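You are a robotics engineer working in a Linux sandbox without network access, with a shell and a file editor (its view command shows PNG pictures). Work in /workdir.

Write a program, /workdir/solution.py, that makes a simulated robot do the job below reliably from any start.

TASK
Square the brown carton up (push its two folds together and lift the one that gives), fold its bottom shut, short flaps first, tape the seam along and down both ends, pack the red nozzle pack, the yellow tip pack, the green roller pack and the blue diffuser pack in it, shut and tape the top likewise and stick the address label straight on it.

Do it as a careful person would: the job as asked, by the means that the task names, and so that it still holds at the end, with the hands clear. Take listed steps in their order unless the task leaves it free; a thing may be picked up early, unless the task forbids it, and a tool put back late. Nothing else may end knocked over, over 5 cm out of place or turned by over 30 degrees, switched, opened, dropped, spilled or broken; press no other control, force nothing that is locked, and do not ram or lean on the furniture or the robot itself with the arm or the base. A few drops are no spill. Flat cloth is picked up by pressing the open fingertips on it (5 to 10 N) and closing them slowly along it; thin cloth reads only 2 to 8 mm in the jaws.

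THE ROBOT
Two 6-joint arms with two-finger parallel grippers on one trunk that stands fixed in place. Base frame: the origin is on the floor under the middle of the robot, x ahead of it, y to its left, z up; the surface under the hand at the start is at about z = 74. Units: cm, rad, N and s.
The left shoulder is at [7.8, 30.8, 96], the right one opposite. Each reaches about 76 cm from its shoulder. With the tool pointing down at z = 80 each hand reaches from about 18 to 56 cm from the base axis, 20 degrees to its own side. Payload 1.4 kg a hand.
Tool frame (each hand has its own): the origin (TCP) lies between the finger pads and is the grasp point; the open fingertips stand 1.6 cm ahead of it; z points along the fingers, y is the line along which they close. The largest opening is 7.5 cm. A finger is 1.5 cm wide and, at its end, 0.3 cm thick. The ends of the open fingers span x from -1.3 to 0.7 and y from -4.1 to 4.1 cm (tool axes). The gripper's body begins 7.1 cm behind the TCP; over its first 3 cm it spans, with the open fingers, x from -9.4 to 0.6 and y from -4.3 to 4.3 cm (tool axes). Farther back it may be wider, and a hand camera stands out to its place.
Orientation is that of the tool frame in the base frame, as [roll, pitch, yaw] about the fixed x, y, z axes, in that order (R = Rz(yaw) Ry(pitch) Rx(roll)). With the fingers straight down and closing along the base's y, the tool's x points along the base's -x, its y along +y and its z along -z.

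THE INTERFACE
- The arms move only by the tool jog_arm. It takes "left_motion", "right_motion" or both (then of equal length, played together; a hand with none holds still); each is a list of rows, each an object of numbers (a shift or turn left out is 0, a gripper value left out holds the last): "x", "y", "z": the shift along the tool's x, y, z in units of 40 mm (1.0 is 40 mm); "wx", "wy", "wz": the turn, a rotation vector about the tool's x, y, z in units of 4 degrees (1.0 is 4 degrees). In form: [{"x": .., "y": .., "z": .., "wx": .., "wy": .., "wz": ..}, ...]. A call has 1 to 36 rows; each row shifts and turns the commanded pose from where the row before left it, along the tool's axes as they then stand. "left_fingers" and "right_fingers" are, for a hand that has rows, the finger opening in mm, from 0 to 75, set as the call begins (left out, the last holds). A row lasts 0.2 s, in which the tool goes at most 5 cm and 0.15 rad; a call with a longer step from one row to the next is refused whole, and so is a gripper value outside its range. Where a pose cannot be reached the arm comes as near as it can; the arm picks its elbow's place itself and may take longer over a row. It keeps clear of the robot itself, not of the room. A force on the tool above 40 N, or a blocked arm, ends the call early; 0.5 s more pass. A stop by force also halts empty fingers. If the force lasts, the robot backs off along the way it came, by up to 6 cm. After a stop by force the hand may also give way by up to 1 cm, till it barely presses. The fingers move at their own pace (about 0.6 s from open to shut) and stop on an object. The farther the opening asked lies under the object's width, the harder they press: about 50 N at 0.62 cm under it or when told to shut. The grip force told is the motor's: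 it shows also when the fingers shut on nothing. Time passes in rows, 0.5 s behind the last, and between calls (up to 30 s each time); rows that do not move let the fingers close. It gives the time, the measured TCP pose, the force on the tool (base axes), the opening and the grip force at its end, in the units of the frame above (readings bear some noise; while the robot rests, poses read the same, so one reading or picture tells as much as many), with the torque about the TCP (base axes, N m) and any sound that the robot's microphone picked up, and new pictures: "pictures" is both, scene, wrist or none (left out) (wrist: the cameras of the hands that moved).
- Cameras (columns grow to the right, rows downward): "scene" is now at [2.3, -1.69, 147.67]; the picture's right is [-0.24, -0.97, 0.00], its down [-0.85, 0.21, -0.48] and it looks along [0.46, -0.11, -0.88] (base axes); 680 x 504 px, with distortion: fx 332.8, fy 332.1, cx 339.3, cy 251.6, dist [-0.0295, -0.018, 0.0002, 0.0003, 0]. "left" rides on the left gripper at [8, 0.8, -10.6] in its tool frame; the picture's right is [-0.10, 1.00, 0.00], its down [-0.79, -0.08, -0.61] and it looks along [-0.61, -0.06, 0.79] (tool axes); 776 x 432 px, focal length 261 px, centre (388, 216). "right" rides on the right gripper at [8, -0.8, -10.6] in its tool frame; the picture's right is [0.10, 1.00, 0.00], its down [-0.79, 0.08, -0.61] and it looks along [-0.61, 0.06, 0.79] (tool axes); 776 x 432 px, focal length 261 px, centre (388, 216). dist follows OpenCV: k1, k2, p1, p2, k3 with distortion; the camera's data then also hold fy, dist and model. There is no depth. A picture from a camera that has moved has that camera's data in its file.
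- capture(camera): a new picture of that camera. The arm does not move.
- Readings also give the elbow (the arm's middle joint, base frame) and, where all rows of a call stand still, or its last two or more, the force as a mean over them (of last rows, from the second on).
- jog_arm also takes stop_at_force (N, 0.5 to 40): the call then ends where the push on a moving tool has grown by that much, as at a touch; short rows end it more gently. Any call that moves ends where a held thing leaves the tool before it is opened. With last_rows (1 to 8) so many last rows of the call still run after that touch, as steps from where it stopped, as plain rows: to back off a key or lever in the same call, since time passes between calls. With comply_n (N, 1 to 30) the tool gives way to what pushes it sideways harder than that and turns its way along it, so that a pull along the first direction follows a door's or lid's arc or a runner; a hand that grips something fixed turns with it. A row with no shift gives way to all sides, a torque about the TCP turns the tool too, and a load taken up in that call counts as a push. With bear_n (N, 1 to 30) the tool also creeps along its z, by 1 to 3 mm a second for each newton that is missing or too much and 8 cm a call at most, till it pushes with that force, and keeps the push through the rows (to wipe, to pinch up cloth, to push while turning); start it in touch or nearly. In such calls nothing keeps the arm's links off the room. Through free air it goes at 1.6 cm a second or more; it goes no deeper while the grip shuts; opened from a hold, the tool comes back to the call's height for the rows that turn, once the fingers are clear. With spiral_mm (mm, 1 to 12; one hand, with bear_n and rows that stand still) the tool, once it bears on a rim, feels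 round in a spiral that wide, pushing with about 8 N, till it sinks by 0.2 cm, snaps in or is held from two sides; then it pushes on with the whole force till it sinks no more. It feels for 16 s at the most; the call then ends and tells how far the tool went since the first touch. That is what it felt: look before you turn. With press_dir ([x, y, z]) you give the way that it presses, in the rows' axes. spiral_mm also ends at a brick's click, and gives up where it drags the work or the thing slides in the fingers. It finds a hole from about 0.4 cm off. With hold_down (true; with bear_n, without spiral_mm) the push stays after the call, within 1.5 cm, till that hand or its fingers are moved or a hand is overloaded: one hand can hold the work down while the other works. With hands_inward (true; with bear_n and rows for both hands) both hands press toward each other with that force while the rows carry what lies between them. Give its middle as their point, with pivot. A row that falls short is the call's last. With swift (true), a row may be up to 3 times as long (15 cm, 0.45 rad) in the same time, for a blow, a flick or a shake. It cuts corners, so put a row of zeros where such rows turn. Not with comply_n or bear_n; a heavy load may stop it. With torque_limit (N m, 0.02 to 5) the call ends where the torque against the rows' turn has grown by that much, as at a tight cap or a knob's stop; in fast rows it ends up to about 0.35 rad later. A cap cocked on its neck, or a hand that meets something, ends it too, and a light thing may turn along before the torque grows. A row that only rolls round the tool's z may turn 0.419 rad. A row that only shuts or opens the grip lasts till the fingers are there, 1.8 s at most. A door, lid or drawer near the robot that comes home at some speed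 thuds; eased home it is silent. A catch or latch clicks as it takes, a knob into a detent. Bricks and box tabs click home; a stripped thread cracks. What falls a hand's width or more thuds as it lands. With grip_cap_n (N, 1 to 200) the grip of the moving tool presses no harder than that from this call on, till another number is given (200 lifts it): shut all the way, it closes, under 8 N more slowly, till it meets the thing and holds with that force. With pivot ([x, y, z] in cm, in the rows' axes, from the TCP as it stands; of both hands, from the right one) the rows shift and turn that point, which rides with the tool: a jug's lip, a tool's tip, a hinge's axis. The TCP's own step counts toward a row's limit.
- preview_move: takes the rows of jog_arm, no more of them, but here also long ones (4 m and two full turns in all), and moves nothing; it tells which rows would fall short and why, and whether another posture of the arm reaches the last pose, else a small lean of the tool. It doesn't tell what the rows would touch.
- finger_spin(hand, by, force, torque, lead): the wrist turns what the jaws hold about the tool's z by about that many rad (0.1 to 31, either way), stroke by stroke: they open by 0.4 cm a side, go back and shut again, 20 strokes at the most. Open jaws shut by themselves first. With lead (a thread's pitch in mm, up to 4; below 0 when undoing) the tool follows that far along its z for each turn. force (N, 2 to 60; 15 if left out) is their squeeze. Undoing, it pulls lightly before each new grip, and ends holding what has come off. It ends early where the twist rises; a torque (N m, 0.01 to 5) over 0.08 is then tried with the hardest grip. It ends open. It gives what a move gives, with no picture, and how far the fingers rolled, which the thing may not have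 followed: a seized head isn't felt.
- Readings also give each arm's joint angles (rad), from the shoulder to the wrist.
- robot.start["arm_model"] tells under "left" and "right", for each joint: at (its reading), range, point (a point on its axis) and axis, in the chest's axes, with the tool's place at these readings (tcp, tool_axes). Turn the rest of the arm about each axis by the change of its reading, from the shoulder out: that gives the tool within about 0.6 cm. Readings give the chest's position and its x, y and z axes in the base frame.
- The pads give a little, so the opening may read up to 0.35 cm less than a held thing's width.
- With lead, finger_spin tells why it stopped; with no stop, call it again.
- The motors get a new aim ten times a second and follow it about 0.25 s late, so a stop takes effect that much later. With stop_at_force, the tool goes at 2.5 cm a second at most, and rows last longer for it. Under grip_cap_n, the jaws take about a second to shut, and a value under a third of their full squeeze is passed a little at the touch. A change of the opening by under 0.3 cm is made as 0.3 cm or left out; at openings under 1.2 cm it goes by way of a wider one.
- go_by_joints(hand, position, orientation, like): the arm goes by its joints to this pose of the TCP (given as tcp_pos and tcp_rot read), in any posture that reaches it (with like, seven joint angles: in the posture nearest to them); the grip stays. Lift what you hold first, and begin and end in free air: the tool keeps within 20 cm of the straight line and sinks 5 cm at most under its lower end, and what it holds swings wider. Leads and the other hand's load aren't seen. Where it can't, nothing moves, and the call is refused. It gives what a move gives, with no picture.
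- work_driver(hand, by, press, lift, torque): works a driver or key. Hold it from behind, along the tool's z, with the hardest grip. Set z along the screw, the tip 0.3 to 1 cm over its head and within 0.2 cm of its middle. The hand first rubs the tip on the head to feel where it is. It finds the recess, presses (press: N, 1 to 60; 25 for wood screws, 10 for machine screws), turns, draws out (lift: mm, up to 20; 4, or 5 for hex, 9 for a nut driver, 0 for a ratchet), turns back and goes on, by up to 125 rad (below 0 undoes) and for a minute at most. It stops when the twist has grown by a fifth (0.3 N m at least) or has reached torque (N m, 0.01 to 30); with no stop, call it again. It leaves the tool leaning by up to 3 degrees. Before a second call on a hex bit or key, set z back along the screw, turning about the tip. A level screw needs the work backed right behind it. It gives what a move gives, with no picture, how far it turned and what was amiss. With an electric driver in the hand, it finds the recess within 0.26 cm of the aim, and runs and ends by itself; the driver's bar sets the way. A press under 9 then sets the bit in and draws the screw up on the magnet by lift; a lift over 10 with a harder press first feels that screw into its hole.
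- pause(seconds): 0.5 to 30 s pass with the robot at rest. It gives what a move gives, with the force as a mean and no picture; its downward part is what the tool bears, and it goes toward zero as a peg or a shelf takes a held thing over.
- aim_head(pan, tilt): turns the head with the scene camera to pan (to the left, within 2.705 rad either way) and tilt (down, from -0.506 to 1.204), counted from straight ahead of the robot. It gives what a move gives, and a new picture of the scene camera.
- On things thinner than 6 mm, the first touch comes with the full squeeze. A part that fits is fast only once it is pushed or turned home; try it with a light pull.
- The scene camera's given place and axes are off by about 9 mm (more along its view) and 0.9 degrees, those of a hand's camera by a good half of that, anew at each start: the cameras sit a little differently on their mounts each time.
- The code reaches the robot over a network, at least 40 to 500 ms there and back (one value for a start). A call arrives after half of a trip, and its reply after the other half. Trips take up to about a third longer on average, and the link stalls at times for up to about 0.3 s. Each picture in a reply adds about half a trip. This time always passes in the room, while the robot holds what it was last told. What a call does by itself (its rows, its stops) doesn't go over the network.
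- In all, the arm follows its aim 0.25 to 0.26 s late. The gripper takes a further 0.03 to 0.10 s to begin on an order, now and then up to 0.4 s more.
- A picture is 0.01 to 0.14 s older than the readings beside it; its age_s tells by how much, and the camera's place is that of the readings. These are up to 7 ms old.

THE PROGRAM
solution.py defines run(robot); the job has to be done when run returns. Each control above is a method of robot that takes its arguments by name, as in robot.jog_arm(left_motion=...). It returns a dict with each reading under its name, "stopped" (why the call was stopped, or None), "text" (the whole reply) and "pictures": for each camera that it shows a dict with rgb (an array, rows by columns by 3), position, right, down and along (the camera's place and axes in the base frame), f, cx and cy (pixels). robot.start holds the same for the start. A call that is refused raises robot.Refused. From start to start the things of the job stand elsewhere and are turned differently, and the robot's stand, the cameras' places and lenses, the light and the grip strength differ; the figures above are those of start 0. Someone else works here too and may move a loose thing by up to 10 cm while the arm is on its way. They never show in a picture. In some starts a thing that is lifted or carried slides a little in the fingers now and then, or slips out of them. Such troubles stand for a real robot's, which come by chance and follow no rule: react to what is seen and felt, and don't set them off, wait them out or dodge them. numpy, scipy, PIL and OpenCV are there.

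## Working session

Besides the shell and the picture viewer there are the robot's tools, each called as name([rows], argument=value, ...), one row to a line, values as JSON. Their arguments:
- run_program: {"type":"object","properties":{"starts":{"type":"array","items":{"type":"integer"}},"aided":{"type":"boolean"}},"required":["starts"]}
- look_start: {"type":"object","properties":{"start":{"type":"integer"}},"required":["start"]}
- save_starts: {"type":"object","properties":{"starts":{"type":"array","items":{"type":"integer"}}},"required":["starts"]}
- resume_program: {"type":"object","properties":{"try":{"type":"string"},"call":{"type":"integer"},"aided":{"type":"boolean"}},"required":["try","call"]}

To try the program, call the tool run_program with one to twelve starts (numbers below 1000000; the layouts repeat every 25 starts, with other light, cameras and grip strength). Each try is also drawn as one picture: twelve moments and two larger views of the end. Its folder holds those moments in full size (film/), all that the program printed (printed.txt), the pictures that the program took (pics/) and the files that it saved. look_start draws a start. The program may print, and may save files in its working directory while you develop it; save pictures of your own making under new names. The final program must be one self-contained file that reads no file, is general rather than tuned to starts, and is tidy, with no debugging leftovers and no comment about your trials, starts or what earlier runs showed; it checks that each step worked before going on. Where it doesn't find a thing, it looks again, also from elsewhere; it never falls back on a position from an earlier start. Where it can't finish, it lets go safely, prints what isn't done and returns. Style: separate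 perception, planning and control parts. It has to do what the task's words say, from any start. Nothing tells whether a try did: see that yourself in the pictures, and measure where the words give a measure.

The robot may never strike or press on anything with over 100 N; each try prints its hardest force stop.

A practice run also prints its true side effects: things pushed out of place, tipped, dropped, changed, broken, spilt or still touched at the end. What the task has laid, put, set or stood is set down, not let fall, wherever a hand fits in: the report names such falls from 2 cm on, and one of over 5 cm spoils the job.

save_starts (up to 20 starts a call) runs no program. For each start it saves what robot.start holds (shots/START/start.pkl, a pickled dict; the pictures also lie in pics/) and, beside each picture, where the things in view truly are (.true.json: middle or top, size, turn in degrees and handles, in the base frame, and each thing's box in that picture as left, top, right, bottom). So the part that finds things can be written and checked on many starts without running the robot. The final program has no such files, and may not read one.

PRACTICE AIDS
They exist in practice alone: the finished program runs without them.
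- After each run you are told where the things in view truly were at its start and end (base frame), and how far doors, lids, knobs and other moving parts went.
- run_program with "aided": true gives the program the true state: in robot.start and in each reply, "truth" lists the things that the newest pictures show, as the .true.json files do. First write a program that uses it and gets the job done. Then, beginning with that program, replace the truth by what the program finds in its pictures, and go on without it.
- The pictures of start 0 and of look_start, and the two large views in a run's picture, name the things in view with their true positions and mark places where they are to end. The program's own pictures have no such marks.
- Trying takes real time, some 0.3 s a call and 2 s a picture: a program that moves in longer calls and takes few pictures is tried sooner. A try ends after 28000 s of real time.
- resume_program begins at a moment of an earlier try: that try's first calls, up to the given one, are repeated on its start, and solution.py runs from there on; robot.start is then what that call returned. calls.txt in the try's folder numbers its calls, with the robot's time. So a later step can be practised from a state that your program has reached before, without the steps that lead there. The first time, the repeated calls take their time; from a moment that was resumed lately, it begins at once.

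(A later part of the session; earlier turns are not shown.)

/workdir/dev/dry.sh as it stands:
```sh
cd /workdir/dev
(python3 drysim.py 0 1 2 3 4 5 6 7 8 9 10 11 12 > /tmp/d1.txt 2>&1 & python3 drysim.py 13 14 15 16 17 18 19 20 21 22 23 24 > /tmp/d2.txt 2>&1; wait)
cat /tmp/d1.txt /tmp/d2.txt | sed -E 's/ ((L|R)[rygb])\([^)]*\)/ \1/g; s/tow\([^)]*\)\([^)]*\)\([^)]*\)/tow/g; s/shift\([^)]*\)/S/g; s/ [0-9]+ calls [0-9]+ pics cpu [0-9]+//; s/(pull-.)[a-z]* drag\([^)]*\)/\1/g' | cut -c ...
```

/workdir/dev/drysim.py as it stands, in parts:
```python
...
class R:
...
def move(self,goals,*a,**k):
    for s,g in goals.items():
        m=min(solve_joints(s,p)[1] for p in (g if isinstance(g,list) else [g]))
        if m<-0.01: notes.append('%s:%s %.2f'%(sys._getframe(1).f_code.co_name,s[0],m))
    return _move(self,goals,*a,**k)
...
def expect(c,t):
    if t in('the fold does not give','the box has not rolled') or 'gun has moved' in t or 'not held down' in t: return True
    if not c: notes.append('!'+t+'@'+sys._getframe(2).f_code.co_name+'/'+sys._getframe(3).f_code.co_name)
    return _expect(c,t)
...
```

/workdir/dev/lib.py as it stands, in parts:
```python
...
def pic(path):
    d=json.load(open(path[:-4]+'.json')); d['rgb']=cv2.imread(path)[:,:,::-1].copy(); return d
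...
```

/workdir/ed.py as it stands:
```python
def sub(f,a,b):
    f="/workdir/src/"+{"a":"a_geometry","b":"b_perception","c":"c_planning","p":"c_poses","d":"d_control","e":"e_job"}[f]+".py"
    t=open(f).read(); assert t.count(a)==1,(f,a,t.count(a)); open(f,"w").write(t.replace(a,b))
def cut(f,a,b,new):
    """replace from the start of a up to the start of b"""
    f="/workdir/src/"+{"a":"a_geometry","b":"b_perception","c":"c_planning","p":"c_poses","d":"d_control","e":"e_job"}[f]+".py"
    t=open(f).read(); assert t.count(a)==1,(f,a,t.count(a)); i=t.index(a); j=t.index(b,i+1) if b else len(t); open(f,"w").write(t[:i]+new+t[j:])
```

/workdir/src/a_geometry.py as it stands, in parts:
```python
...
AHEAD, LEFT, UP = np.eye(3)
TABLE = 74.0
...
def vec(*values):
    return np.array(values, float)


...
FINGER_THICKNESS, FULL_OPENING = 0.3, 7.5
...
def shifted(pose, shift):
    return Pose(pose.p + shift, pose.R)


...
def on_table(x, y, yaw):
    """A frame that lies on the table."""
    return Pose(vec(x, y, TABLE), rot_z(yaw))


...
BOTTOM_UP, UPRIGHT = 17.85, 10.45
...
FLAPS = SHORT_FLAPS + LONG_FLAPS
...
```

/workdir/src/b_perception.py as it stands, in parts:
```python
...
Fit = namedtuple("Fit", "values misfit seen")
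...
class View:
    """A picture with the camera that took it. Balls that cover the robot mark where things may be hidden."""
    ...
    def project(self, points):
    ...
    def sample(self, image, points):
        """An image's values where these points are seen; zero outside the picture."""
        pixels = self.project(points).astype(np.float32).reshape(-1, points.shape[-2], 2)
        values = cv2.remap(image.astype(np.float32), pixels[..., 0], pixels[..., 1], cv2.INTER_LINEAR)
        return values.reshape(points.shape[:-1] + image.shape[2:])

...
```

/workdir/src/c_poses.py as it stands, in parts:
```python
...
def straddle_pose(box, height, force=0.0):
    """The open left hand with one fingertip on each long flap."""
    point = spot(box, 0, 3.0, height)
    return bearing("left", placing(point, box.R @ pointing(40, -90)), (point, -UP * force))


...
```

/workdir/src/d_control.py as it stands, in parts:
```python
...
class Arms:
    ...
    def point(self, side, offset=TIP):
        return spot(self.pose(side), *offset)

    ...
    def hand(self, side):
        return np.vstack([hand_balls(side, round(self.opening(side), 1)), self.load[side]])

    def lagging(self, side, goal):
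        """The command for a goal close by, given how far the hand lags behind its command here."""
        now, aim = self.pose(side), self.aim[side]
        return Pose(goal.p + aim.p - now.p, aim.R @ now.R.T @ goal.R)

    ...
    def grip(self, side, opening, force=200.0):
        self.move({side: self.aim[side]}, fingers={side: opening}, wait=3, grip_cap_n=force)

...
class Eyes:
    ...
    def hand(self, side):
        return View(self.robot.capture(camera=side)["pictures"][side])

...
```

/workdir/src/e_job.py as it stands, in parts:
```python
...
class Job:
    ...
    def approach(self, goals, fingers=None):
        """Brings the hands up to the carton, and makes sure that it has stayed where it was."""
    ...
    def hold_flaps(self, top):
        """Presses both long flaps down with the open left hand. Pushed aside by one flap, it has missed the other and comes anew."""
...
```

```bash
cd /workdir && cat > /tmp/ed3.py <<'E'
from ed import sub,cut
sub('b','''def top_face(view, solid):''','''def find_flap_gap(view, box, hinge):
    """The dark gap between the long flaps that have sprung back, from a hand above it; the values are its middle and width."""
    across = np.arange(-7.0, 7.01, 0.1)
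    points = box.p + np.array([[(x, y, hinge + 4.6) for x in across] for y in np.arange(0.0, 8.1, 0.25)]) @ box.R.T
    light = view.sample(np.log(view.rgb[..., 0] + 10.0), points).mean(axis=0)
    rise = np.convolve(light, np.r_[np.ones(6), 0, -np.ones(6)] / 6, "same")
    first, last = max(((a, b) for a in range(10, 115) for b in range(a + 15, min(a + 80, 131))), key=lambda edges: rise[edges[1]] - rise[edges[0]])
    return Fit(vec((across[first] + across[last]) / 2, across[last] - across[first]), 0.0, min(rise[last], -rise[first]))


def top_face(view, solid):''')
cut('e','''    def hold_flaps(self, top):''','''    def tape_first_end''','''    def hold_flaps(self, top):
        """Presses both long flaps down with the open left hand, once its camera has brought it over the gap between them."""
        arms, box, hinge = self.arms, self.bench.carton, top + FLAPS[-1].rise
        self.approach({"left": straddle_pose(box, hinge + 8.0)}, {"left": FULL_OPENING})
        gap = find_flap_gap(self.eyes.hand("left"), box, hinge)
        if gap.seen > 0.35:
            expect(gap.values[1] < 6.3, "a long flap has sprung back too far")
            box = shifted(box, box.R @ AHEAD * gap.values[0])
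        arms.move({"left": [arms.lagging("left", straddle_pose(box, hinge + height)) for height in (7.0, 4.5)]})
        for height, force in ((3.0, 6.0), (1.5, 13.0), (0.3, 18.0)):
            arms.move({"left": straddle_pose(box, hinge + height, force)}, step=0.8)
        expect(-1.5 < arms.point("left")[2] - TABLE - hinge < 2.8, "the long flaps are not held down")
        arms.grip("left", 4.0)

''')
E
PYTHONPATH=/workdir python3 /tmp/ed3.py; cat > dev/t_gap.py <<'E'
from lib import *
box=on_table(43,-8,58)
import re
t=open('/workdir/runs/111_start9/trace.txt').read(); print(re.findall('find_carton.*',t))
x=[float(v) for v in re.findall(r'find_carton +\[([^\]]*)\]',t)[0].split()]; box=on_table(*x[:3])
for k in (299,301,303,307):
    v=View(pic(f'/workdir/runs/111_start9/pics/{k}_left.png')); hinge=BOTTOM_UP+FLAPS[-1].rise
    print(find_flap_gap(v,box,hinge))
    across = np.arange(-7.0, 7.01, 0.5)
    points = box.p + np.array([[(x, y, hinge + 4.6) for x in across] for y in np.arange(0.0, 8.1, 0.25)]) @ box.R.T
    print(view:=v.sample(np.log(v.rgb[..., 0] + 10.0), points).mean(axis=0).round(1)); print(v.project(points)[[0,0,-1,-1],[0,-1,0,-1]].round())
E
cd dev; python3 t_gap.py; sed -n 60,77p wrap.py; grep -n "find_roller_end" drysim.py
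```

```text
['find_carton  [43.1 -9.7 61.8 85.8 89.9 56.1 63.2] misfit 0.04 seen 0.96', 'find_carton  [43.1 -9.6 61.3 90.3 90.4 50.4 62.7] misfit 0.04 seen 0.65']
Fit(values=array([1.5, 3.2]), misfit=0.0, seen=np.float64(0.7923798561096188))
[4.9 4.8 4.8 4.8 4.8 4.8 4.8 4.8 5.1 5.1 5.1 5.  4.9 4.9 4.2 4.  4.1 4.1 4.1 3.9 4.1 4.9 4.9 4.9 4.9 5.  5.  4.8 4.8]
[[292. 155.]
 [488. 137.]
 [211.  72.]
 [549.  34.]]
Fit(values=array([1.25, 3.3 ]), misfit=0.0, seen=np.float64(0.42294486363728884))
[4.8 4.8 4.8 4.8 4.8 4.8 4.8 4.9 5.1 5.1 5.1 5.  4.9 4.9 4.5 4.6 4.7 4.6 4.4 4.  4.7 4.9 5.  5.  5.  4.9 4.8 4.7 4.8]
[[295. 191.]
 [500. 174.]
 [211. 130.]
 [575.  94.]]
Fit(values=array([2.1, 5.6]), misfit=0.0, seen=np.float64(0.34372385342915857))
[4.6 4.5 4.5 4.4 4.5 4.6 4.7 4.9 5.  5.1 5.3 5.2 5.  4.9 4.8 4.9 4.9 4.9 4.5 4.5 4.7 4.5 4.6 4.6 4.8 5.  5.  5.  5. ]
[[294. 220.]
 [503. 203.]
 [205. 180.]
 [582. 145.]]
Fit(values=array([0.95, 2.1 ]), misfit=0.0, seen=np.float64(0.5027808348337803))
[3.4 3.4 3.4 3.5 3.6 3.8 4.1 4.3 4.5 4.7 4.8 4.8 4.9 4.9 4.5 4.3 4.3 4.1 4.4 4.9 4.8 4.3 3.9 3.5 3.4 3.4 3.3 3.4 3.6]
[[291. 295.]
 [501. 279.]
 [199. 301.]
 [577. 272.]]
            return x
        return call
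def true_box(proxy):
    t = proxy.T["C"]; return np.array(t["centre"]), t["yaw"], t["tilt"]
def _frame(f): return "(%.1f,%.1f,%.0f)" % (f.p[0], f.p[1], yaw_of(f.R))
_expect = expect
def expect(c, t):
    if not c: note("TROUBLE", t, "@", sys._getframe(1).f_code.co_name, "<", sys._getframe(2).f_code.co_name)
    return _expect(c, t)
def _logged(name):
    f = globals()[name]
    def _w(*a, **k):
        r = f(*a, **k)
        note("   ", name, k.get("name", a[1] if len(a) > 1 and isinstance(a[1], str) else ""), "%s misfit %.2f seen %.2f" % (_frame(r.values) + str(r.values.size) if isinstance(r.values, Pack) else r.values, r.misfit, r.seen) if isinstance(r, Fit) else r)
        return r
    globals()[name] = _w
for _n in ("find_carton", "find_flat_carton", "find_pack", "find_gun", "find_label", "find_pack_below", "find_roller", "taped_share", "find_stuck_label", "top_face", "find_roller_end", "shows_inside"):
    _logged(_n)
61:    g['top_face']=lambda *a:''; g['shows_inside']=lambda *a:True; job.eyes.hand=lambda s:count(); g['find_roller_end']=lambda *a:Fit(np.zeros(3),0,1); job.see_shut_box=lambda top:(count(),b.carton)
```

```bash
cd /workdir && cat > /tmp/ed4.py <<'E'
from ed import sub,cut
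sub('b','''for y in np.arange(0.0, 8.1, 0.25)]) @ box.R.T
    light = view.sample(np.log(view.rgb[..., 0] + 10.0), points).mean(axis=0)''','''for y in np.arange(2.0, 9.6, 0.25)]) @ box.R.T
    light = np.sort(view.sample(np.log(view.rgb[..., 0] + 10.0), points), axis=0)[:15].mean(axis=0)''')
sub('e','''straddle_pose(box, hinge + 8.0)}, {"left": FULL''','''straddle_pose(box, hinge + 9.0)}, {"left": FULL''')
sub('e','''for height in (7.0, 4.5)]''','''for height in (7.5, 4.5)]''')
sub('e','''if gap.seen > 0.35:''','''if gap.seen > 0.6:''')
E
PYTHONPATH=/workdir python3 /tmp/ed4.py; sed -i 's/"find_roller_end", "shows_inside")/"find_roller_end", "shows_inside", "find_flap_gap")/' dev/wrap.py; sed -i "s/g\['find_roller_end'\]=lambda/g['find_flap_gap']=lambda *a:Fit(np.array([0,3.5]),0,1); g['find_roller_end']=lambda/" dev/drysim.py; cd dev; python3 t_gap.py | grep Fit; cd ..; time sh dev/dry.sh
```

```text
Fit(values=array([1.65, 3.1 ]), misfit=0.0, seen=np.float64(1.6491794188817337))
Fit(values=array([1.4, 3.2]), misfit=0.0, seen=np.float64(1.1711658239364624))
Fit(values=array([1.2, 3. ]), misfit=0.0, seen=np.float64(0.6345502535502109))
Fit(values=array([0.95, 2.1 ]), misfit=0.0, seen=np.float64(0.6142822106679278))
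0 OK 1024s Ly Lr Lb Lg drag(44,-11,-3) carry[29. -6. 90.][ 0.6  -0.74 -0.31] S tow S roll roll S tow S
1 OK 1000s Lr Lg drag(44,-10,-3) carry[29. -6. 90.][ 0.54 -0.8  -0.28] S tow S roll roll S tow S
2 OK 988s Lr Lg Ly Lb drag(44,-5,-3) carry[29. -1. 90.][ 0.6  -0.74 -0.31] S S roll roll S S
3 OK 1027s Lb Ly Lg Lr drag(44,-11,-3) carry[29. -7. 90.][ 0.6  -0.74 -0.31] S tow S roll roll S tow S
4 OK 982s Lg Ly Rr drag(43,-11,-3) carry[28. -7. 90.][ 0.71 -0.61 -0.36] S S roll roll S S
5 OK 976s Ly Lg carry[28. -8. 90.][ 0.56 -0.77 -0.31] S tow S roll roll S tow
6 OK 1038s Ly Lr Lg Lb drag(46,-9,-3) carry[31. -5. 90.][ 0.56 -0.8  -0.22] S S tow S roll roll S tow S
7 OK 977s Ly Lb Lr drag(43,-9,-3) carry[28. -5. 90.][ 0.65 -0.68 -0.34] S S roll roll S S
8 OK 1020s Ly Lb Lr drag(44,-10,-3) carry[29. -6. 90.][ 0.54 -0.8  -0.28] S tow S roll roll S tow S
9 OK 1047s Lr Ly pull-g Rg drag(44,-18,-3) carry[ 29. -14.  90.][ 0.54 -0.8  -0.28] S tow S roll roll S tow S
10 OK 1039s Lr Lb Lg drag(44,-19,-3) carry[ 29. -15.  90.][ 0.71 -0.61 -0.36] S tow S roll roll S S tow S S
11 OK 992s Lg Lb Lr Ly drag(41,-9,-15) drag:r -0.04 carry[28. -1. 90.][ 0.56 -0.74 -0.36] S S roll roll S S
12 OK 1000s Lr Lb drag(44,-10,-3) carry[29. -6. 90.][ 0.54 -0.8  -0.28] S tow S roll roll S tow S
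13 OK 977s Ly Lr drag(44,-7,-3) carry[29. -3. 90.][ 0.6  -0.74 -0.31] S tow S roll roll S tow
14 OK 1057s Lr Lb Ly Rg Lg drag(44,-11,-3) carry[29. -7. 90.][ 0.6  -0.74 -0.31] S tow S roll roll S tow S
15 OK 974s Lg Lr drag(43,-19,-3) carry[ 28. -15.  90.][ 0.71 -0.61 -0.36] S S roll roll S S S
16 OK 1084s Ly Lr Lb pull-g Lg drag(47,-7,-3) carry[32. -2. 90.][ 0.5  -0.85 -0.2 ] S S tow S roll roll S S tow S
17 OK 1044s Ry Ly pull-b Rb Lb drag(44,-11,-3) carry[29. -6. 90.][ 0.6  -0.74 -0.31] S tow S roll roll S tow S
18 OK 1022s Lr Ly Lg drag(44,-6,-3) carry[29. -2. 90.][ 0.54 -0.8  -0.28] S tow S roll roll S tow S
19 OK 1092s Lg Ly Lr Rb Lb drag(44,-1,-3) carry[29.  3. 90.][ 0.56 -0.74 -0.37] S tow S roll roll S tow S
20 OK 1004s Lr Lg Lb drag(44,-10,-3) carry[29. -6. 90.][ 0.54 -0.8  -0.28] S tow S roll roll S tow S
21 OK 1053s Lg Lr Lb pull-y Ry Ly drag(44,-11,-3) carry[29. -7. 90.][ 0.6  -0.74 -0.31] S tow S roll roll S tow S
22 OK 994s Lr Ly drag(44,-9,-3) carry[29. -5. 90.][ 0.6  -0.74 -0.31] S tow S roll roll S S tow
23 OK 1050s Lr Ly Lg Rb Lb drag(44,-11,-3) carry[29. -7. 90.][ 0.6  -0.74 -0.31] S tow S roll roll S tow S
24 OK 996s Lb Lr Lg drag(44,-5,-3) carry[29. -1. 90.][ 0.6  -0.74 -0.31] S tow S roll roll S S
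real	7m43.491s
user	14m14.637s
sys	0m0.143s
```

```bash
cd /workdir && sed -i 's/if gap.seen > 0.6:/if gap.seen > 0.75:/' src/e_job.py && ./mkdev.py - - && cp -r src src_bak11
```

```text
(no output)
```

run_program(starts=[13,14,15,18,20,22,8,17,23,24,19,9], aided=true)

```text
start 13: the program ran to its end; ended at 1104 s after 505 calls; force stops 0; side effects: none; picture: runs/112_start13/film.png
truly, at the start (base frame, cm): brown carton middle [42.6, -12.8, 74.2], turned -64.0 degrees; red nozzle pack middle [50.2, 6.9, 75.5], turned 144.0 degrees; brown carton inside top [38.6, -14.8, 81.8], turned -64.0 degrees; yellow tip pack middle [37.4, 23.9, 75.4], turned 150.0 degrees; green roller pack middle [48.7, 28.1, 75.6], turned -153.0 degrees; blue diffuser pack middle [55.7, 18.9, 75.5], turned -148.0 degrees; address label middle [67.7, 6.4, 81.5], turned -106.0 degrees; brown carton left bottom flap middle [33.5, -13.4, 74.8], turned to 0.0 degrees (shut 90.0, open 0.0); brown carton front bottom flap middle [34.7, -16.7, 74.2], turned to 0.0 degrees (shut 90.0, open 0.0); brown carton left wall middle [41.1, -9.7, 74.8], turned to 2.0 degrees (shut 90.0, open 0.0); brown carton back bottom flap middle [41.3, -30.2, 75.1], turned to 0.0 degrees (shut 90.0, open 0.0); brown carton back wall middle [49.3, -26.3, 75.1], turned to 178.0 degrees (shut 90.0, open 0.0); brown carton left top flap middle [48.7, -5.9, 74.8], turned to 0.0 degrees (shut 90.0, open 0.0); brown carton front top flap middle [50.6, -8.9, 74.2], turned to 0.0 degrees (shut 90.0, open 0.0); brown carton back top flap middle [57.2, -22.3, 75.1], turned to 0.0 degrees (shut 90.0, open 0.0)
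truly, at the end (base frame, cm): brown carton middle [47.4, -5.2, 79.2], turned -33.0 degrees; red nozzle pack middle [41.7, -13.8, 76.1], turned -32.0 degrees; yellow tip pack middle [51.5, -12.2, 76.1], turned 150.0 degrees; green roller pack middle [47.8, -17.4, 76.3], turned -121.0 degrees; blue diffuser pack middle [45.3, -7.6, 76.0], turned 148.0 degrees; address label middle [67.7, 6.4, 81.5], turned -106.0 degrees; brown carton back top flap middle [39.1, -18.9, 88.1], turned to -9.3 degrees (shut 90.0, open 0.0); brown carton back wall middle [39.4, -18.4, 79.3], turned to 92.6 degrees (shut 90.0, open 0.0); red tape gun middle [53.1, -55.9, 76.9], turned 33.0 degrees
truly, parts that move: brown carton left bottom flap turns from 90 (shut) to 0 (open) degrees: 0 at the start, 0 to 164.8 on the way, 89.7 at the end; brown carton front bottom flap turns from 90 (shut) to 0 (open) degrees: 0 at the start, -0.4 to 90.5 on the way, 89.9 at the end; brown carton left wall turns from 90 (shut) to 0 (open) degrees: 2 at the start, 2 to 135 on the way, 87.4 at the end; brown carton back bottom flap turns from 90 (shut) to 0 (open) degrees: 0 at the start, -17.3 to 90.6 on the way, 89.9 at the end; brown carton back wall turns from 90 (shut) to 0 (open) degrees: 178 at the start, 45 to 178 on the way, 92.6 at the end; brown carton left top flap turns from 90 (shut) to 0 (open) degrees: 0 at the start, 0 to 162.4 on the way, 97.3 at the end; brown carton front top flap turns from 90 (shut) to 0 (open) degrees: 0 at the start, -14 to 14.6 on the way, 1.5 at the end; brown carton back top flap turns from 90 (shut) to 0 (open) degrees: 0 at the start, -29.1 to 9.9 on the way, -9.3 at the end
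FAILED folding its top shut: a move was stopped: stopped in row 6 (left hand): the arm was blocked (hand on something outside); the commanded pose is now the measured one | 1104 s, 505 calls, 91 pics | ['the yellow pack has moved @ see_pack_below < take_pack', 'the carton has moved @ approach < tuck_short_flaps', 'a move was stopped: stopped in row 6 (left hand): the arm was blocked (hand on something outside); the commanded pose is now the measured one @ send < <genexpr>', 'a move was stopped: stopped in row 2 (left hand): the arm was blocked (hand on something outside); the commanded pose is now the measured one @ send < <genexpr>', 'a move was stopped: stopped in row 4 (left hand): the arm was blocked (hand on something outside); the commanded pose is now the measured one @ send < <genexpr>', 'a move was stopped: stopped in row 6 (left hand): the arm was blocked (hand on something outside); the commanded pose is now the measured one @ send < <genexpr>']

start 14: the program ran to its end; ended at 758 s after 338 calls; force stops 0; side effects: none; picture: runs/112_start14/film.png
truly, at the start (base frame, cm): brown carton middle [49.0, -18.9, 74.2], turned -79.0 degrees; red nozzle pack middle [37.3, 15.5, 75.5], turned -151.0 degrees; brown carton inside top [44.6, -19.7, 81.8], turned -79.0 degrees; yellow tip pack middle [47.9, 12.0, 75.4], turned -144.0 degrees; green roller pack middle [66.7, -14.6, 75.6], turned 137.0 degrees; blue diffuser pack middle [35.2, -1.5, 75.5], turned -59.0 degrees; address label middle [65.6, 6.8, 81.5], turned -77.0 degrees; brown carton left bottom flap middle [40.0, -17.0, 74.8], turned to 0.0 degrees (shut 90.0, open 0.0); brown carton front bottom flap middle [40.2, -20.5, 74.2], turned to 0.0 degrees (shut 90.0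, open 0.0); brown carton left wall middle [48.3, -15.4, 74.8], turned to 2.0 degrees (shut 90.0, open 0.0); brown carton back bottom flap middle [43.0, -35.2, 75.1], turned to 0.0 degrees (shut 90.0, open 0.0); brown carton back wall middle [51.7, -33.6, 75.1], turned to 178.0 degrees (shut 90.0, open 0.0); brown carton left top flap middle [56.7, -13.9, 74.8], turned to 0.0 degrees (shut 90.0, open 0.0); brown carton front top flap middle [57.7, -17.3, 74.2], turned to 0.0 degrees (shut 90.0, open 0.0); brown carton back top flap middle [60.4, -32.0, 75.1], turned to 0.0 degrees (shut 90.0, open 0.0)
truly, at the end (base frame, cm): brown carton middle [38.7, -14.8, 86.6], turned -31.0 degrees; red nozzle pack middle [41.0, 26.9, 75.5], turned 88.0 degrees; brown carton inside top [42.6, -8.2, 91.1], turned -31.0 degrees; yellow tip pack middle [62.0, 26.9, 75.4], turned 133.0 degrees; green roller pack middle [33.8, 16.7, 75.6], turned 86.0 degrees; blue diffuser pack middle [51.1, 27.0, 75.5], turned -92.0 degrees; address label middle [65.6, 6.8, 81.5], turned -77.0 degrees; brown carton front bottom flap middle [40.3, -12.2, 94.0], turned to 53.6 degrees (shut 90.0, open 0.0); brown carton front top flap middle [38.7, -14.9, 77.8], turned to -1.4 degrees (shut 90.0, open 0.0)
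truly, parts that move: brown carton left bottom flap turns from 90 (shut) to 0 (open) degrees: 0 at the start, 0 to 162.6 on the way, 90.2 at the end; brown carton front bottom flap turns from 90 (shut) to 0 (open) degrees: 0 at the start, -1.6 to 90.8 on the way, 53.6 at the end; brown carton left wall turns from 90 (shut) to 0 (open) degrees: 2 at the start, 2 to 135 on the way, 87.4 at the end; brown carton back bottom flap turns from 90 (shut) to 0 (open) degrees: 0 at the start, -16.9 to 90.5 on the way, 52.6 at the end; brown carton back wall turns from 90 (shut) to 0 (open) degrees: 178 at the start, 45 to 178 on the way, 92.6 at the end; brown carton left top flap turns from 90 (shut) to 0 (open) degrees: 0 at the start, 0 to 0 on the way, -0 at the end; brown carton front top flap turns from 90 (shut) to 0 (open) degrees: 0 at the start, -3.8 to 5.2 on the way, -1.4 at the end; brown carton back top flap turns from 90 (shut) to 0 (open) degrees: 0 at the start, -4 to 5.5 on the way, 1 at the end
FAILED taping its bottom: the tape gun is out of reach | 758 s, 338 calls, 70 pics | ['the tape does not cover the seam and the ends @ tape < attempt', 'a long flap has sprung back too far @ hold_flaps < tape', 'a move was stopped: stopped in row 33 (right hand): the held thing left the tool; the commanded pose is now the measured one @ send < <genexpr>', 'the tape gun is out of reach @ take_gun < tape', 'the tape gun is out of reach @ take_gun < tape']

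start 15: the program ran to its end; ended at 1616 s after 651 calls; force stops 1, the hardest at 40 N; side effects: none; picture: runs/112_start15/film.png
truly, at the start (base frame, cm): brown carton middle [38.2, -24.9, 74.2], turned -48.0 degrees; red nozzle pack middle [36.2, -4.4, 75.5], turned 55.0 degrees; brown carton inside top [34.9, -27.9, 81.8], turned -48.0 degrees; yellow tip pack middle [30.6, 17.5, 75.4], turned 135.0 degrees; green roller pack middle [40.3, 6.1, 75.6], turned -7.0 degrees; blue diffuser pack middle [43.9, 15.0, 75.5], turned -179.0 degrees; address label middle [60.3, -5.0, 81.5], turned -54.0 degrees; brown carton left wall middle [35.9, -22.3, 74.8], turned to 2.0 degrees (shut 90.0, open 0.0); brown carton left bottom flap middle [29.5, -27.9, 74.8], turned to 0.0 degrees (shut 90.0, open 0.0); brown carton left top flap middle [42.2, -16.6, 74.8], turned to 0.0 degrees (shut 90.0, open 0.0); brown carton front bottom flap middle [31.6, -30.8, 74.2], turned to 0.0 degrees (shut 90.0, open 0.0); brown carton front top flap middle [44.8, -19.0, 74.2], turned to 0.0 degrees (shut 90.0, open 0.0); brown carton back wall middle [48.2, -36.1, 75.1], turned to 178.0 degrees (shut 90.0, open 0.0); brown carton back bottom flap middle [41.5, -42.0, 75.1], turned to 0.0 degrees (shut 90.0, open 0.0); brown carton back top flap middle [54.8, -30.2, 75.1], turned to 0.0 degrees (shut 90.0, open 0.0); label feeder middle [62.4, -3.4, 77.7], turned -54.0 degrees
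truly, at the end (base frame, cm): brown carton middle [41.5, -20.3, 79.2], turned -65.0 degrees; red nozzle pack middle [31.6, -24.3, 76.1], turned -58.0 degrees; yellow tip pack middle [38.5, -29.4, 76.1], turned 102.0 degrees; green roller pack middle [34.3, -33.5, 77.0], turned -63.0 degrees; blue diffuser pack middle [38.3, -22.9, 77.4], turned 102.0 degrees; address label middle [34.4, -24.5, 84.5], turned -157.0 degrees; brown carton right top flap middle [37.6, -30.4, 83.9], turned to 90.0 degrees (shut 90.0, open 0.0); brown carton back top flap middle [31.2, -25.5, 84.3], turned to 90.3 degrees (shut 90.0, open 0.0); brown carton back wall middle [27.7, -27.1, 79.2], turned to 91.6 degrees (shut 90.0, open 0.0); brown carton right wall middle [39.3, -33.8, 79.2], turned to 88.4 degrees (shut 90.0, open 0.0); brown carton right bottom flap middle [37.6, -30.4, 74.5], turned to 89.7 degrees (shut 90.0, open 0.0); brown carton front top flap middle [38.0, -21.9, 84.3], turned to 90.3 degrees (shut 90.0, open 0.0); brown carton left top flap middle [31.6, -16.9, 83.6], turned to 95.2 degrees (shut 90.0, open 0.0); brown carton left wall middle [29.9, -13.5, 79.2], turned to 88.4 degrees (shut 90.0, open 0.0); red tape gun middle [55.1, -57.8, 76.9], turned 27.0 degrees
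truly, parts that move: brown carton left wall turns from 90 (shut) to 0 (open) degrees: 2 at the start, 2 to 135 on the way, 88.4 at the end; brown carton left bottom flap turns from 90 (shut) to 0 (open) degrees: 0 at the start, 0 to 158.9 on the way, 89.7 at the end; brown carton left top flap turns from 90 (shut) to 0 (open) degrees: 0 at the start, -0.7 to 159.5 on the way, 95.2 at the end; brown carton front bottom flap turns from 90 (shut) to 0 (open) degrees: 0 at the start, -0.3 to 90.3 on the way, 90 at the end; brown carton front top flap turns from 90 (shut) to 0 (open) degrees: 0 at the start, -23.8 to 90.4 on the way, 90.3 at the end; brown carton back wall turns from 90 (shut) to 0 (open) degrees: 178 at the start, 45 to 178 on the way, 91.6 at the end; brown carton back bottom flap turns from 90 (shut) to 0 (open) degrees: 0 at the start, -20.5 to 90.4 on the way, 90 at the end; brown carton back top flap turns from 90 (shut) to 0 (open) degrees: 0 at the start, -27.4 to 90.3 on the way, 90.3 at the end
DONE | 1615 s, 651 calls, 126 pics | ['the fold does not give @ open_out < square_up', 'a move was stopped: stopped in row 1 (right hand): the force on the tool passed its limit at 40 N (the readings are from after the stop); the commanded pose is now the measured one @ send < <genexpr>', 'a move was stopped: stopped in row 10 (left hand): the arm was blocked (hand on something outside); the commanded pose is now the measured one @ send < <genexpr>', 'a move was stopped: stopped in row 12 (left hand): the arm was blocked (hand on something outside); the commanded pose is now the measured one @ send < <genexpr>', 'a move was stopped: stopped in row 5 (left hand): the held thing left the tool; the commanded pose is now the measured one @ send < <genexpr>', 'the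 carton has moved @ approach < tuck_short_flaps']

start 18: the program ran to its end; ended at 1219 s after 474 calls; force stops 0; side effects: none; picture: runs/112_start18/film.png
truly, at the start (base frame, cm): brown carton middle [46.3, -6.3, 74.2], turned -85.0 degrees; red nozzle pack middle [40.7, 12.2, 75.5], turned 122.0 degrees; brown carton inside top [41.9, -6.7, 81.8], turned -85.0 degrees; yellow tip pack middle [50.1, 12.5, 75.4], turned -120.0 degrees; green roller pack middle [60.4, 5.2, 75.6], turned 100.0 degrees; blue diffuser pack middle [50.0, 23.7, 75.5], turned 115.0 degrees; address label middle [71.9, 14.8, 81.5], turned -66.0 degrees; brown carton front bottom flap middle [37.5, -7.1, 74.2], turned to 0.0 degrees (shut 90.0, open 0.0); brown carton left bottom flap middle [37.5, -3.5, 74.8], turned to 0.0 degrees (shut 90.0, open 0.0); brown carton back bottom flap middle [38.7, -22.0, 75.1], turned to 0.0 degrees (shut 90.0, open 0.0); brown carton left wall middle [46.0, -2.8, 74.8], turned to 2.0 degrees (shut 90.0, open 0.0); brown carton back wall middle [47.6, -21.2, 75.1], turned to 178.0 degrees (shut 90.0, open 0.0); brown carton left top flap middle [54.5, -2.1, 74.8], turned to 0.0 degrees (shut 90.0, open 0.0); brown carton front top flap middle [55.2, -5.5, 74.2], turned to 0.0 degrees (shut 90.0, open 0.0); brown carton back top flap middle [56.4, -20.5, 75.1], turned to 0.0 degrees (shut 90.0, open 0.0); label feeder middle [74.3, 15.8, 77.7], turned -66.0 degrees
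truly, at the end (base frame, cm): red nozzle pack middle [37.9, -11.6, 76.1], turned -82.0 degrees; yellow tip pack middle [45.9, -19.5, 76.1], turned -84.0 degrees; green roller pack middle [39.1, -20.1, 76.3], turned 3.0 degrees; blue diffuser pack middle [45.6, -12.0, 76.0], turned 95.0 degrees; address label middle [41.6, -13.9, 84.5], turned -174.0 degrees; brown carton right wall middle [41.9, -23.5, 79.2], turned to 88.2 degrees (shut 90.0, open 0.0); brown carton right top flap middle [41.5, -19.7, 83.9], turned to 90.0 degrees (shut 90.0, open 0.0); brown carton back top flap middle [37.3, -12.9, 84.3], turned to 90.2 degrees (shut 90.0, open 0.0); brown carton back wall middle [33.5, -13.1, 79.2], turned to 91.8 degrees (shut 90.0, open 0.0); brown carton right bottom flap middle [41.5, -19.7, 74.5], turned to 89.7 degrees (shut 90.0, open 0.0)
truly, parts that move: brown carton front bottom flap turns from 90 (shut) to 0 (open) degrees: 0 at the start, 0 to 90.4 on the way, 90 at the end; brown carton left bottom flap turns from 90 (shut) to 0 (open) degrees: 0 at the start, 0 to 163.1 on the way, 89.7 at the end; brown carton back bottom flap turns from 90 (shut) to 0 (open) degrees: 0 at the start, -15.2 to 90.5 on the way, 90 at the end; brown carton left wall turns from 90 (shut) to 0 (open) degrees: 2 at the start, 2 to 135 on the way, 88.2 at the end; brown carton back wall turns from 90 (shut) to 0 (open) degrees: 178 at the start, 45 to 178 on the way, 91.8 at the end; brown carton left top flap turns from 90 (shut) to 0 (open) degrees: 0 at the start, -1.2 to 159.6 on the way, 96.6 at the end; brown carton front top flap turns from 90 (shut) to 0 (open) degrees: 0 at the start, -11.8 to 90.3 on the way, 90.3 at the end; brown carton back top flap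 turns from 90 (shut) to 0 (open) degrees: 0 at the start, -21.1 to 90.4 on the way, 90.2 at the end
DONE | 1218 s, 474 calls, 86 pics | ['the red pack has moved @ see_pack_below < take_pack']

start 20: the program ran to its end; ended at 453 s after 205 calls; force stops 0; side effects: none; picture: runs/112_start20/film.png
truly, at the start (base frame, cm): brown carton middle [51.5, -17.5, 74.2], turned -90.0 degrees; red nozzle pack middle [39.9, 13.5, 75.5], turned -89.0 degrees; brown carton inside top [47.0, -17.5, 81.8], turned -90.0 degrees; yellow tip pack middle [57.7, 21.5, 75.4], turned 88.0 degrees; green roller pack middle [46.9, 3.8, 75.6], turned 91.0 degrees; blue diffuser pack middle [49.9, 22.9, 75.5], turned 149.0 degrees; address label middle [69.0, 8.0, 81.5], turned -90.0 degrees; brown carton front bottom flap middle [42.6, -17.5, 74.2], turned to 0.0 degrees (shut 90.0, open 0.0); brown carton left bottom flap middle [43.0, -14.0, 74.8], turned to 0.0 degrees (shut 90.0, open 0.0); brown carton back bottom flap middle [42.6, -32.5, 75.1], turned to 0.0 degrees (shut 90.0, open 0.0); brown carton left wall middle [51.5, -14.0, 74.8], turned to 2.0 degrees (shut 90.0, open 0.0); brown carton back wall middle [51.5, -32.5, 75.1], turned to 178.0 degrees (shut 90.0, open 0.0); brown carton left top flap middle [60.0, -14.0, 74.8], turned to 0.0 degrees (shut 90.0, open 0.0); brown carton front top flap middle [60.4, -17.5, 74.2], turned to 0.0 degrees (shut 90.0, open 0.0); brown carton back top flap middle [60.4, -32.5, 75.1], turned to 0.0 degrees (shut 90.0, open 0.0)
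truly, at the end (base frame, cm): brown carton middle [38.5, -14.5, 86.6], turned -33.0 degrees; red nozzle pack middle [41.4, 32.8, 75.5], turned -94.0 degrees; brown carton inside top [42.7, -8.1, 91.1], turned -33.0 degrees; yellow tip pack middle [57.7, 21.5, 75.4], turned 88.0 degrees; green roller pack middle [51.4, 31.9, 75.6], turned 1.0 degrees; blue diffuser pack middle [61.9, 35.2, 75.5], turned 178.0 degrees; address label middle [69.0, 8.0, 81.5], turned -90.0 degrees; brown carton front bottom flap middle [38.4, -14.7, 95.5], turned to -2.6 degrees (shut 90.0, open 0.0); red tape gun middle [53.9, -58.6, 76.9], turned 10.0 degrees; brown carton front top flap middle [38.5, -14.5, 77.8], turned to 0.2 degrees (shut 90.0, open 0.0)
truly, parts that move: brown carton front bottom flap turns from 90 (shut) to 0 (open) degrees: 0 at the start, -6.5 to 2.7 on the way, -2.6 at the end; brown carton left bottom flap turns from 90 (shut) to 0 (open) degrees: 0 at the start, 0 to 36 on the way, 11 at the end; brown carton back bottom flap turns from 90 (shut) to 0 (open) degrees: 0 at the start, -3.4 to 8.7 on the way, -1.5 at the end; brown carton left wall turns from 90 (shut) to 0 (open) degrees: 2 at the start, 2 to 135 on the way, 63.8 at the end; brown carton back wall turns from 90 (shut) to 0 (open) degrees: 178 at the start, 45 to 178 on the way, 116.2 at the end; brown carton left top flap turns from 90 (shut) to 0 (open) degrees: 0 at the start, 0 to 0 on the way, -0 at the end; brown carton front top flap turns from 90 (shut) to 0 (open) degrees: 0 at the start, 0 to 1.3 on the way, 0.2 at the end; brown carton back top flap turns from 90 (shut) to 0 (open) degrees: 0 at the start, 0 to 1.2 on the way, 0.9 at the end
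FAILED folding its bottom shut: the carton is not seen as it should be | 453 s, 205 calls, 64 pics | ['the flap is not in the jaws @ carry_tube < roll_box', 'the box has not rolled @ roll_box < stand_bottom_up', 'the flap is not in the jaws @ carry_tube < roll_box', 'the box has not rolled @ roll_box < stand_bottom_up', 'the flap is not in the jaws @ carry_tube < roll_box', 'the box has not rolled @ roll_box < stand_bottom_up', 'the carton has moved @ approach < squeeze_along', 'the carton is not seen as it should be @ see_carton < shift_box', 'the carton is not seen as it should be @ see_carton < attempt']

start 22: the program ran to its end; ended at 1292 s after 547 calls; force stops 0; side effects: none; picture: runs/112_start22/film.png
truly, at the start (base frame, cm): brown carton middle [32.7, -8.4, 74.2], turned -78.0 degrees; red nozzle pack middle [31.2, 11.9, 75.5], turned -6.0 degrees; brown carton inside top [28.4, -9.3, 81.8], turned -78.0 degrees; yellow tip pack middle [42.5, 13.9, 75.4], turned -87.0 degrees; green roller pack middle [48.6, 24.5, 75.6], turned 141.0 degrees; blue diffuser pack middle [34.9, 35.5, 75.5], turned 158.0 degrees; address label middle [65.7, 14.6, 81.5], turned -113.0 degrees; brown carton left bottom flap middle [23.7, -6.7, 74.8], turned to 0.0 degrees (shut 90.0, open 0.0); brown carton left wall middle [32.0, -4.9, 74.8], turned to 2.0 degrees (shut 90.0, open 0.0); brown carton front bottom flap middle [24.1, -10.2, 74.2], turned to 0.0 degrees (shut 90.0, open 0.0); brown carton left top flap middle [40.3, -3.1, 74.8], turned to 0.0 degrees (shut 90.0, open 0.0); brown carton front top flap middle [41.4, -6.5, 74.2], turned to 0.0 degrees (shut 90.0, open 0.0); brown carton back bottom flap middle [27.2, -24.9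, 75.1], turned to 0.0 degrees (shut 90.0, open 0.0); brown carton back wall middle [35.9, -23.0, 75.1], turned to 178.0 degrees (shut 90.0, open 0.0); brown carton back top flap middle [44.6, -21.2, 75.1], turned to 0.0 degrees (shut 90.0, open 0.0); label feeder middle [68.1, 13.6, 77.7], turned -113.0 degrees
truly, at the end (base frame, cm): brown carton middle [45.9, -2.1, 79.2], turned -29.0 degrees; red nozzle pack middle [40.2, -11.5, 76.1], turned 154.0 degrees; yellow tip pack middle [50.7, -9.2, 76.1], turned -29.0 degrees; green roller pack middle [46.1, -14.5, 76.3], turned -25.0 degrees; blue diffuser pack middle [44.2, -5.3, 76.0], turned 154.0 degrees; address label middle [42.8, -9.6, 84.5], turned -118.0 degrees; red tape gun middle [46.1, -44.4, 76.9], turned 24.0 degrees; brown carton back wall middle [38.7, -15.7, 79.2], turned to 91.6 degrees (shut 90.0, open 0.0); brown carton back top flap middle [40.6, -12.4, 84.3], turned to 90.2 degrees (shut 90.0, open 0.0)
truly, parts that move: brown carton left bottom flap turns from 90 (shut) to 0 (open) degrees: 0 at the start, 0 to 157.9 on the way, 89.7 at the end; brown carton left wall turns from 90 (shut) to 0 (open) degrees: 2 at the start, 2 to 135 on the way, 88.4 at the end; brown carton front bottom flap turns from 90 (shut) to 0 (open) degrees: 0 at the start, -0.3 to 90.4 on the way, 90 at the end; brown carton left top flap turns from 90 (shut) to 0 (open) degrees: 0 at the start, -0.9 to 156.5 on the way, 94.2 at the end; brown carton front top flap turns from 90 (shut) to 0 (open) degrees: 0 at the start, -14.5 to 90.5 on the way, 90.4 at the end; brown carton back bottom flap turns from 90 (shut) to 0 (open) degrees: 0 at the start, -18.7 to 90.4 on the way, 90 at the end; brown carton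 back wall turns from 90 (shut) to 0 (open) degrees: 178 at the start, 45 to 178 on the way, 91.6 at the end; brown carton back top flap turns from 90 (shut) to 0 (open) degrees: 0 at the start, -26 to 90.4 on the way, 90.2 at the end
DONE | 1291 s, 547 calls, 105 pics | ['the carton has moved @ approach < carry_tube', 'the box has not rolled @ roll_box < stand_bottom_up', 'the carton has moved @ approach < squeeze_along', 'a long flap has sprung back too far @ hold_flaps < tape']

start 8: the program ran to its end; ended at 1211 s after 523 calls; force stops 0; side effects: none; picture: runs/112_start8/film.png
truly, at the start (base frame, cm): brown carton middle [54.3, -21.0, 74.2], turned -104.0 degrees; red nozzle pack middle [50.5, 2.1, 75.5], turned 72.0 degrees; brown carton inside top [50.0, -19.9, 81.8], turned -104.0 degrees; yellow tip pack middle [41.5, 15.3, 75.4], turned 116.0 degrees; green roller pack middle [66.7, 19.4, 75.6], turned 170.0 degrees; blue diffuser pack middle [40.7, 4.6, 75.5], turned -149.0 degrees; address label middle [70.0, -2.4, 81.5], turned -72.0 degrees; brown carton front bottom flap middle [45.7, -18.8, 74.2], turned to 0.0 degrees (shut 90.0, open 0.0); brown carton left bottom flap middle [47.0, -15.5, 74.8], turned to 0.0 degrees (shut 90.0, open 0.0); brown carton back bottom flap middle [42.0, -33.3, 75.1], turned to 0.0 degrees (shut 90.0, open 0.0); brown carton left wall middle [55.2, -17.6, 74.8], turned to 2.0 degrees (shut 90.0, open 0.0); brown carton back wall middle [50.6, -35.5, 75.1], turned to 178.0 degrees (shut 90.0, open 0.0); brown carton left top flap middle [63.4, -19.7, 74.8], turned to 0.0 degrees (shut 90.0, open 0.0); brown carton front top flap middle [62.9, -23.2, 74.2], turned to 0.0 degrees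 (shut 90.0, open 0.0); brown carton back top flap middle [59.2, -37.7, 75.1], turned to 0.0 degrees (shut 90.0, open 0.0)
truly, at the end (base frame, cm): brown carton middle [48.1, -17.5, 79.2], turned -90.0 degrees; yellow tip pack middle [44.2, -22.7, 76.1], turned -91.0 degrees; green roller pack middle [37.4, -22.4, 77.4], turned 92.0 degrees; address label middle [40.1, -16.7, 84.7], turned 178.0 degrees; brown carton right wall middle [40.4, -28.9, 79.2], turned to 88.3 degrees (shut 90.0, open 0.0); brown carton right top flap middle [40.3, -25.1, 83.9], turned to 90.7 degrees (shut 90.0, open 0.0); brown carton back top flap middle [36.5, -18.0, 84.3], turned to 90.1 degrees (shut 90.0, open 0.0); brown carton back wall middle [32.7, -18.0, 79.2], turned to 91.7 degrees (shut 90.0, open 0.0); brown carton right bottom flap middle [40.3, -25.1, 74.5], turned to 89.7 degrees (shut 90.0, open 0.0); brown carton front top flap middle [44.2, -17.5, 84.3], turned to 90.4 degrees (shut 90.0, open 0.0); red tape gun middle [53.3, -58.2, 76.9], turned 9.0 degrees
truly, parts that move: brown carton front bottom flap turns from 90 (shut) to 0 (open) degrees: 0 at the start, -1.5 to 90.5 on the way, 90 at the end; brown carton left bottom flap turns from 90 (shut) to 0 (open) degrees: 0 at the start, 0 to 161.1 on the way, 89.7 at the end; brown carton back bottom flap turns from 90 (shut) to 0 (open) degrees: 0 at the start, -17.2 to 90.8 on the way, 90 at the end; brown carton left wall turns from 90 (shut) to 0 (open) degrees: 2 at the start, 2 to 135 on the way, 88.3 at the end; brown carton back wall turns from 90 (shut) to 0 (open) degrees: 178 at the start, 45 to 178 on the way, 91.7 at the end; brown carton left top flap turns from 90 (shut) to 0 (open) degrees: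 0 at the start, -1.5 to 159.2 on the way, 95.9 at the end; brown carton front top flap turns from 90 (shut) to 0 (open) degrees: 0 at the start, -12.6 to 90.5 on the way, 90.4 at the end; brown carton back top flap turns from 90 (shut) to 0 (open) degrees: 0 at the start, -23.3 to 90.4 on the way, 90.1 at the end
DONE | 1210 s, 523 calls, 96 pics | ['the yellow pack has moved @ see_pack_below < take_pack', 'the blue pack has moved @ see_pack_below < take_pack']

start 17: the program ran to its end; ended at 117 s after 57 calls; force stops 0; side effects: none; picture: runs/112_start17/film.png
truly, at the start (base frame, cm): brown carton middle [51.5, -17.5, 74.2], turned -90.0 degrees; red nozzle pack middle [42.6, 23.9, 75.5], turned 118.0 degrees; brown carton inside top [47.0, -17.5, 81.8], turned -90.0 degrees; yellow tip pack middle [62.0, 0.1, 75.4], turned 83.0 degrees; green roller pack middle [53.8, 16.9, 75.6], turned -129.0 degrees; blue diffuser pack middle [68.7, -9.2, 75.5], turned 124.0 degrees; address label middle [69.0, 8.0, 81.5], turned -90.0 degrees; brown carton left bottom flap middle [43.0, -14.0, 74.8], turned to 0.0 degrees (shut 90.0, open 0.0); brown carton front bottom flap middle [42.6, -17.5, 74.2], turned to 0.0 degrees (shut 90.0, open 0.0); brown carton left wall middle [51.5, -14.0, 74.8], turned to 2.0 degrees (shut 90.0, open 0.0); brown carton back bottom flap middle [42.6, -32.5, 75.1], turned to 0.0 degrees (shut 90.0, open 0.0); brown carton back wall middle [51.5, -32.5, 75.1], turned to 178.0 degrees (shut 90.0, open 0.0); brown carton left top flap middle [60.0, -14.0, 74.8], turned to 0.0 degrees (shut 90.0, open 0.0); brown carton front top flap middle [60.4, -17.5, 74.2], turned to 0.0 degrees (shut 90.0, open 0.0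); brown carton back top flap middle [60.4, -32.5, 75.1], turned to 0.0 degrees (shut 90.0, open 0.0)
truly, at the end (base frame, cm): brown carton middle [51.5, -17.5, 74.2], turned -90.0 degrees; red nozzle pack middle [42.6, 23.9, 75.5], turned 118.0 degrees; brown carton inside top [47.0, -17.5, 81.8], turned -90.0 degrees; yellow tip pack middle [62.0, 0.1, 75.4], turned 83.0 degrees; green roller pack middle [53.8, 16.9, 75.6], turned -129.0 degrees; blue diffuser pack middle [68.7, -9.2, 75.5], turned 124.0 degrees; address label middle [69.0, 8.0, 81.5], turned -90.0 degrees; brown carton right bottom flap middle [43.0, -36.0, 74.4], turned to -0.0 degrees (shut 90.0, open 0.0); brown carton back bottom flap middle [42.6, -32.5, 75.1], turned to 0.0 degrees (shut 90.0, open 0.0); brown carton back wall middle [51.5, -32.5, 75.1], turned to 178.0 degrees (shut 90.0, open 0.0); red tape gun middle [53.9, -58.6, 76.9], turned 10.0 degrees; brown carton front bottom flap middle [42.6, -17.5, 74.2], turned to 0.0 degrees (shut 90.0, open 0.0)
truly, parts that move: brown carton left bottom flap turns from 90 (shut) to 0 (open) degrees: 0 at the start, 0 to 0 on the way, 0 at the end; brown carton front bottom flap turns from 90 (shut) to 0 (open) degrees: 0 at the start, 0 to 0 on the way, 0 at the end; brown carton left wall turns from 90 (shut) to 0 (open) degrees: 2 at the start, 2 to 2 on the way, 2 at the end; brown carton back bottom flap turns from 90 (shut) to 0 (open) degrees: 0 at the start, 0 to 0 on the way, 0 at the end; brown carton back wall turns from 90 (shut) to 0 (open) degrees: 178 at the start, 178 to 178 on the way, 178 at the end; brown carton left top flap turns from 90 (shut) to 0 (open) degrees: 0 at the start, 0 to 0 on the way, 0 at the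 end; brown carton front top flap turns from 90 (shut) to 0 (open) degrees: 0 at the start, 0 to 0 on the way, 0 at the end; brown carton back top flap turns from 90 (shut) to 0 (open) degrees: 0 at the start, 0 to 0 on the way, 0 at the end
FAILED squaring the carton up: the yellow pack has moved | 117 s, 57 calls, 30 pics | ['the yellow pack has moved @ see_pack_below < take_pack', 'the yellow pack has moved @ see_pack_below < take_pack', 'the yellow pack has moved @ see_pack_below < take_pack', 'the yellow pack has moved @ see_pack_below < take_pack', 'the yellow pack has moved @ see_pack_below < take_pack', 'the yellow pack has moved @ see_pack_below < take_pack']

start 23: the program ran to its end; ended at 1340 s after 604 calls; force stops 0; side effects: none; picture: runs/112_start23/film.png
truly, at the start (base frame, cm): brown carton middle [46.5, -27.5, 74.2], turned -90.0 degrees; red nozzle pack middle [34.6, 5.9, 75.5], turned -123.0 degrees; brown carton inside top [42.0, -27.5, 81.8], turned -90.0 degrees; yellow tip pack middle [49.8, 11.3, 75.4], turned 69.0 degrees; green roller pack middle [42.7, -11.3, 75.6], turned 49.0 degrees; blue diffuser pack middle [62.5, -16.9, 75.5], turned -83.0 degrees; address label middle [64.0, -2.0, 81.5], turned -90.0 degrees; brown carton left bottom flap middle [38.0, -24.0, 74.8], turned to 0.0 degrees (shut 90.0, open 0.0); brown carton front bottom flap middle [37.6, -27.5, 74.2], turned to 0.0 degrees (shut 90.0, open 0.0); brown carton left wall middle [46.5, -24.0, 74.8], turned to 2.0 degrees (shut 90.0, open 0.0); brown carton back bottom flap middle [37.6, -42.5, 75.1], turned to 0.0 degrees (shut 90.0, open 0.0); brown carton back wall middle [46.5, -42.5, 75.1], turned to 178.0 degrees (shut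 90.0, open 0.0); brown carton left top flap middle [55.0, -24.0, 74.8], turned to 0.0 degrees (shut 90.0, open 0.0); brown carton front top flap middle [55.4, -27.5, 74.2], turned to 0.0 degrees (shut 90.0, open 0.0); brown carton back top flap middle [55.4, -42.5, 75.1], turned to 0.0 degrees (shut 90.0, open 0.0)
truly, at the end (base frame, cm): brown carton middle [49.8, -24.4, 79.2], turned -94.0 degrees; red nozzle pack middle [40.1, -23.1, 76.1], turned -95.0 degrees; yellow tip pack middle [45.4, -31.1, 76.1], turned -97.0 degrees; green roller pack middle [38.9, -29.8, 76.3], turned -98.0 degrees; address label middle [42.2, -24.5, 84.5], turned 173.0 degrees; brown carton right top flap middle [41.5, -31.4, 83.9], turned to 90.0 degrees (shut 90.0, open 0.0); brown carton right wall middle [41.3, -35.2, 79.2], turned to 88.4 degrees (shut 90.0, open 0.0); brown carton back top flap middle [38.2, -24.0, 84.3], turned to 90.2 degrees (shut 90.0, open 0.0); brown carton back wall middle [34.4, -23.7, 79.2], turned to 91.6 degrees (shut 90.0, open 0.0); brown carton right bottom flap middle [41.5, -31.4, 74.5], turned to 89.7 degrees (shut 90.0, open 0.0); brown carton front top flap middle [46.0, -24.1, 84.3], turned to 90.3 degrees (shut 90.0, open 0.0); red tape gun middle [49.2, -69.5, 76.9], turned 9.0 degrees; brown carton left top flap middle [42.7, -16.7, 83.7], turned to 92.8 degrees (shut 90.0, open 0.0)
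truly, parts that move: brown carton left bottom flap turns from 90 (shut) to 0 (open) degrees: 0 at the start, 0 to 160.8 on the way, 89.7 at the end; brown carton front bottom flap turns from 90 (shut) to 0 (open) degrees: 0 at the start, 0 to 90.4 on the way, 90 at the end; brown carton left wall turns from 90 (shut) to 0 (open) degrees: 2 at the start, 2 to 135 on the way, 88.4 at the end; brown carton back bottom flap turns from 90 (shut) to 0 (open) degrees: 0 at the start, -11.8 to 90.4 on the way, 90 at the end; brown carton back wall turns from 90 (shut) to 0 (open) degrees: 178 at the start, 45 to 178 on the way, 91.6 at the end; brown carton left top flap turns from 90 (shut) to 0 (open) degrees: 0 at the start, -1.5 to 160 on the way, 92.8 at the end; brown carton front top flap turns from 90 (shut) to 0 (open) degrees: 0 at the start, -13.5 to 90.4 on the way, 90.3 at the end; brown carton back top flap turns from 90 (shut) to 0 (open) degrees: 0 at the start, -27 to 90.4 on the way, 90.2 at the end
DONE | 1340 s, 604 calls, 100 pics | ['the carton has moved @ approach < tuck_short_flaps', 'the tape does not stick to the far end @ tape_first_end < tape']

start 24: the program ran to its end; ended at 495 s after 193 calls; force stops 0; side effects: none; picture: runs/112_start24/film.png
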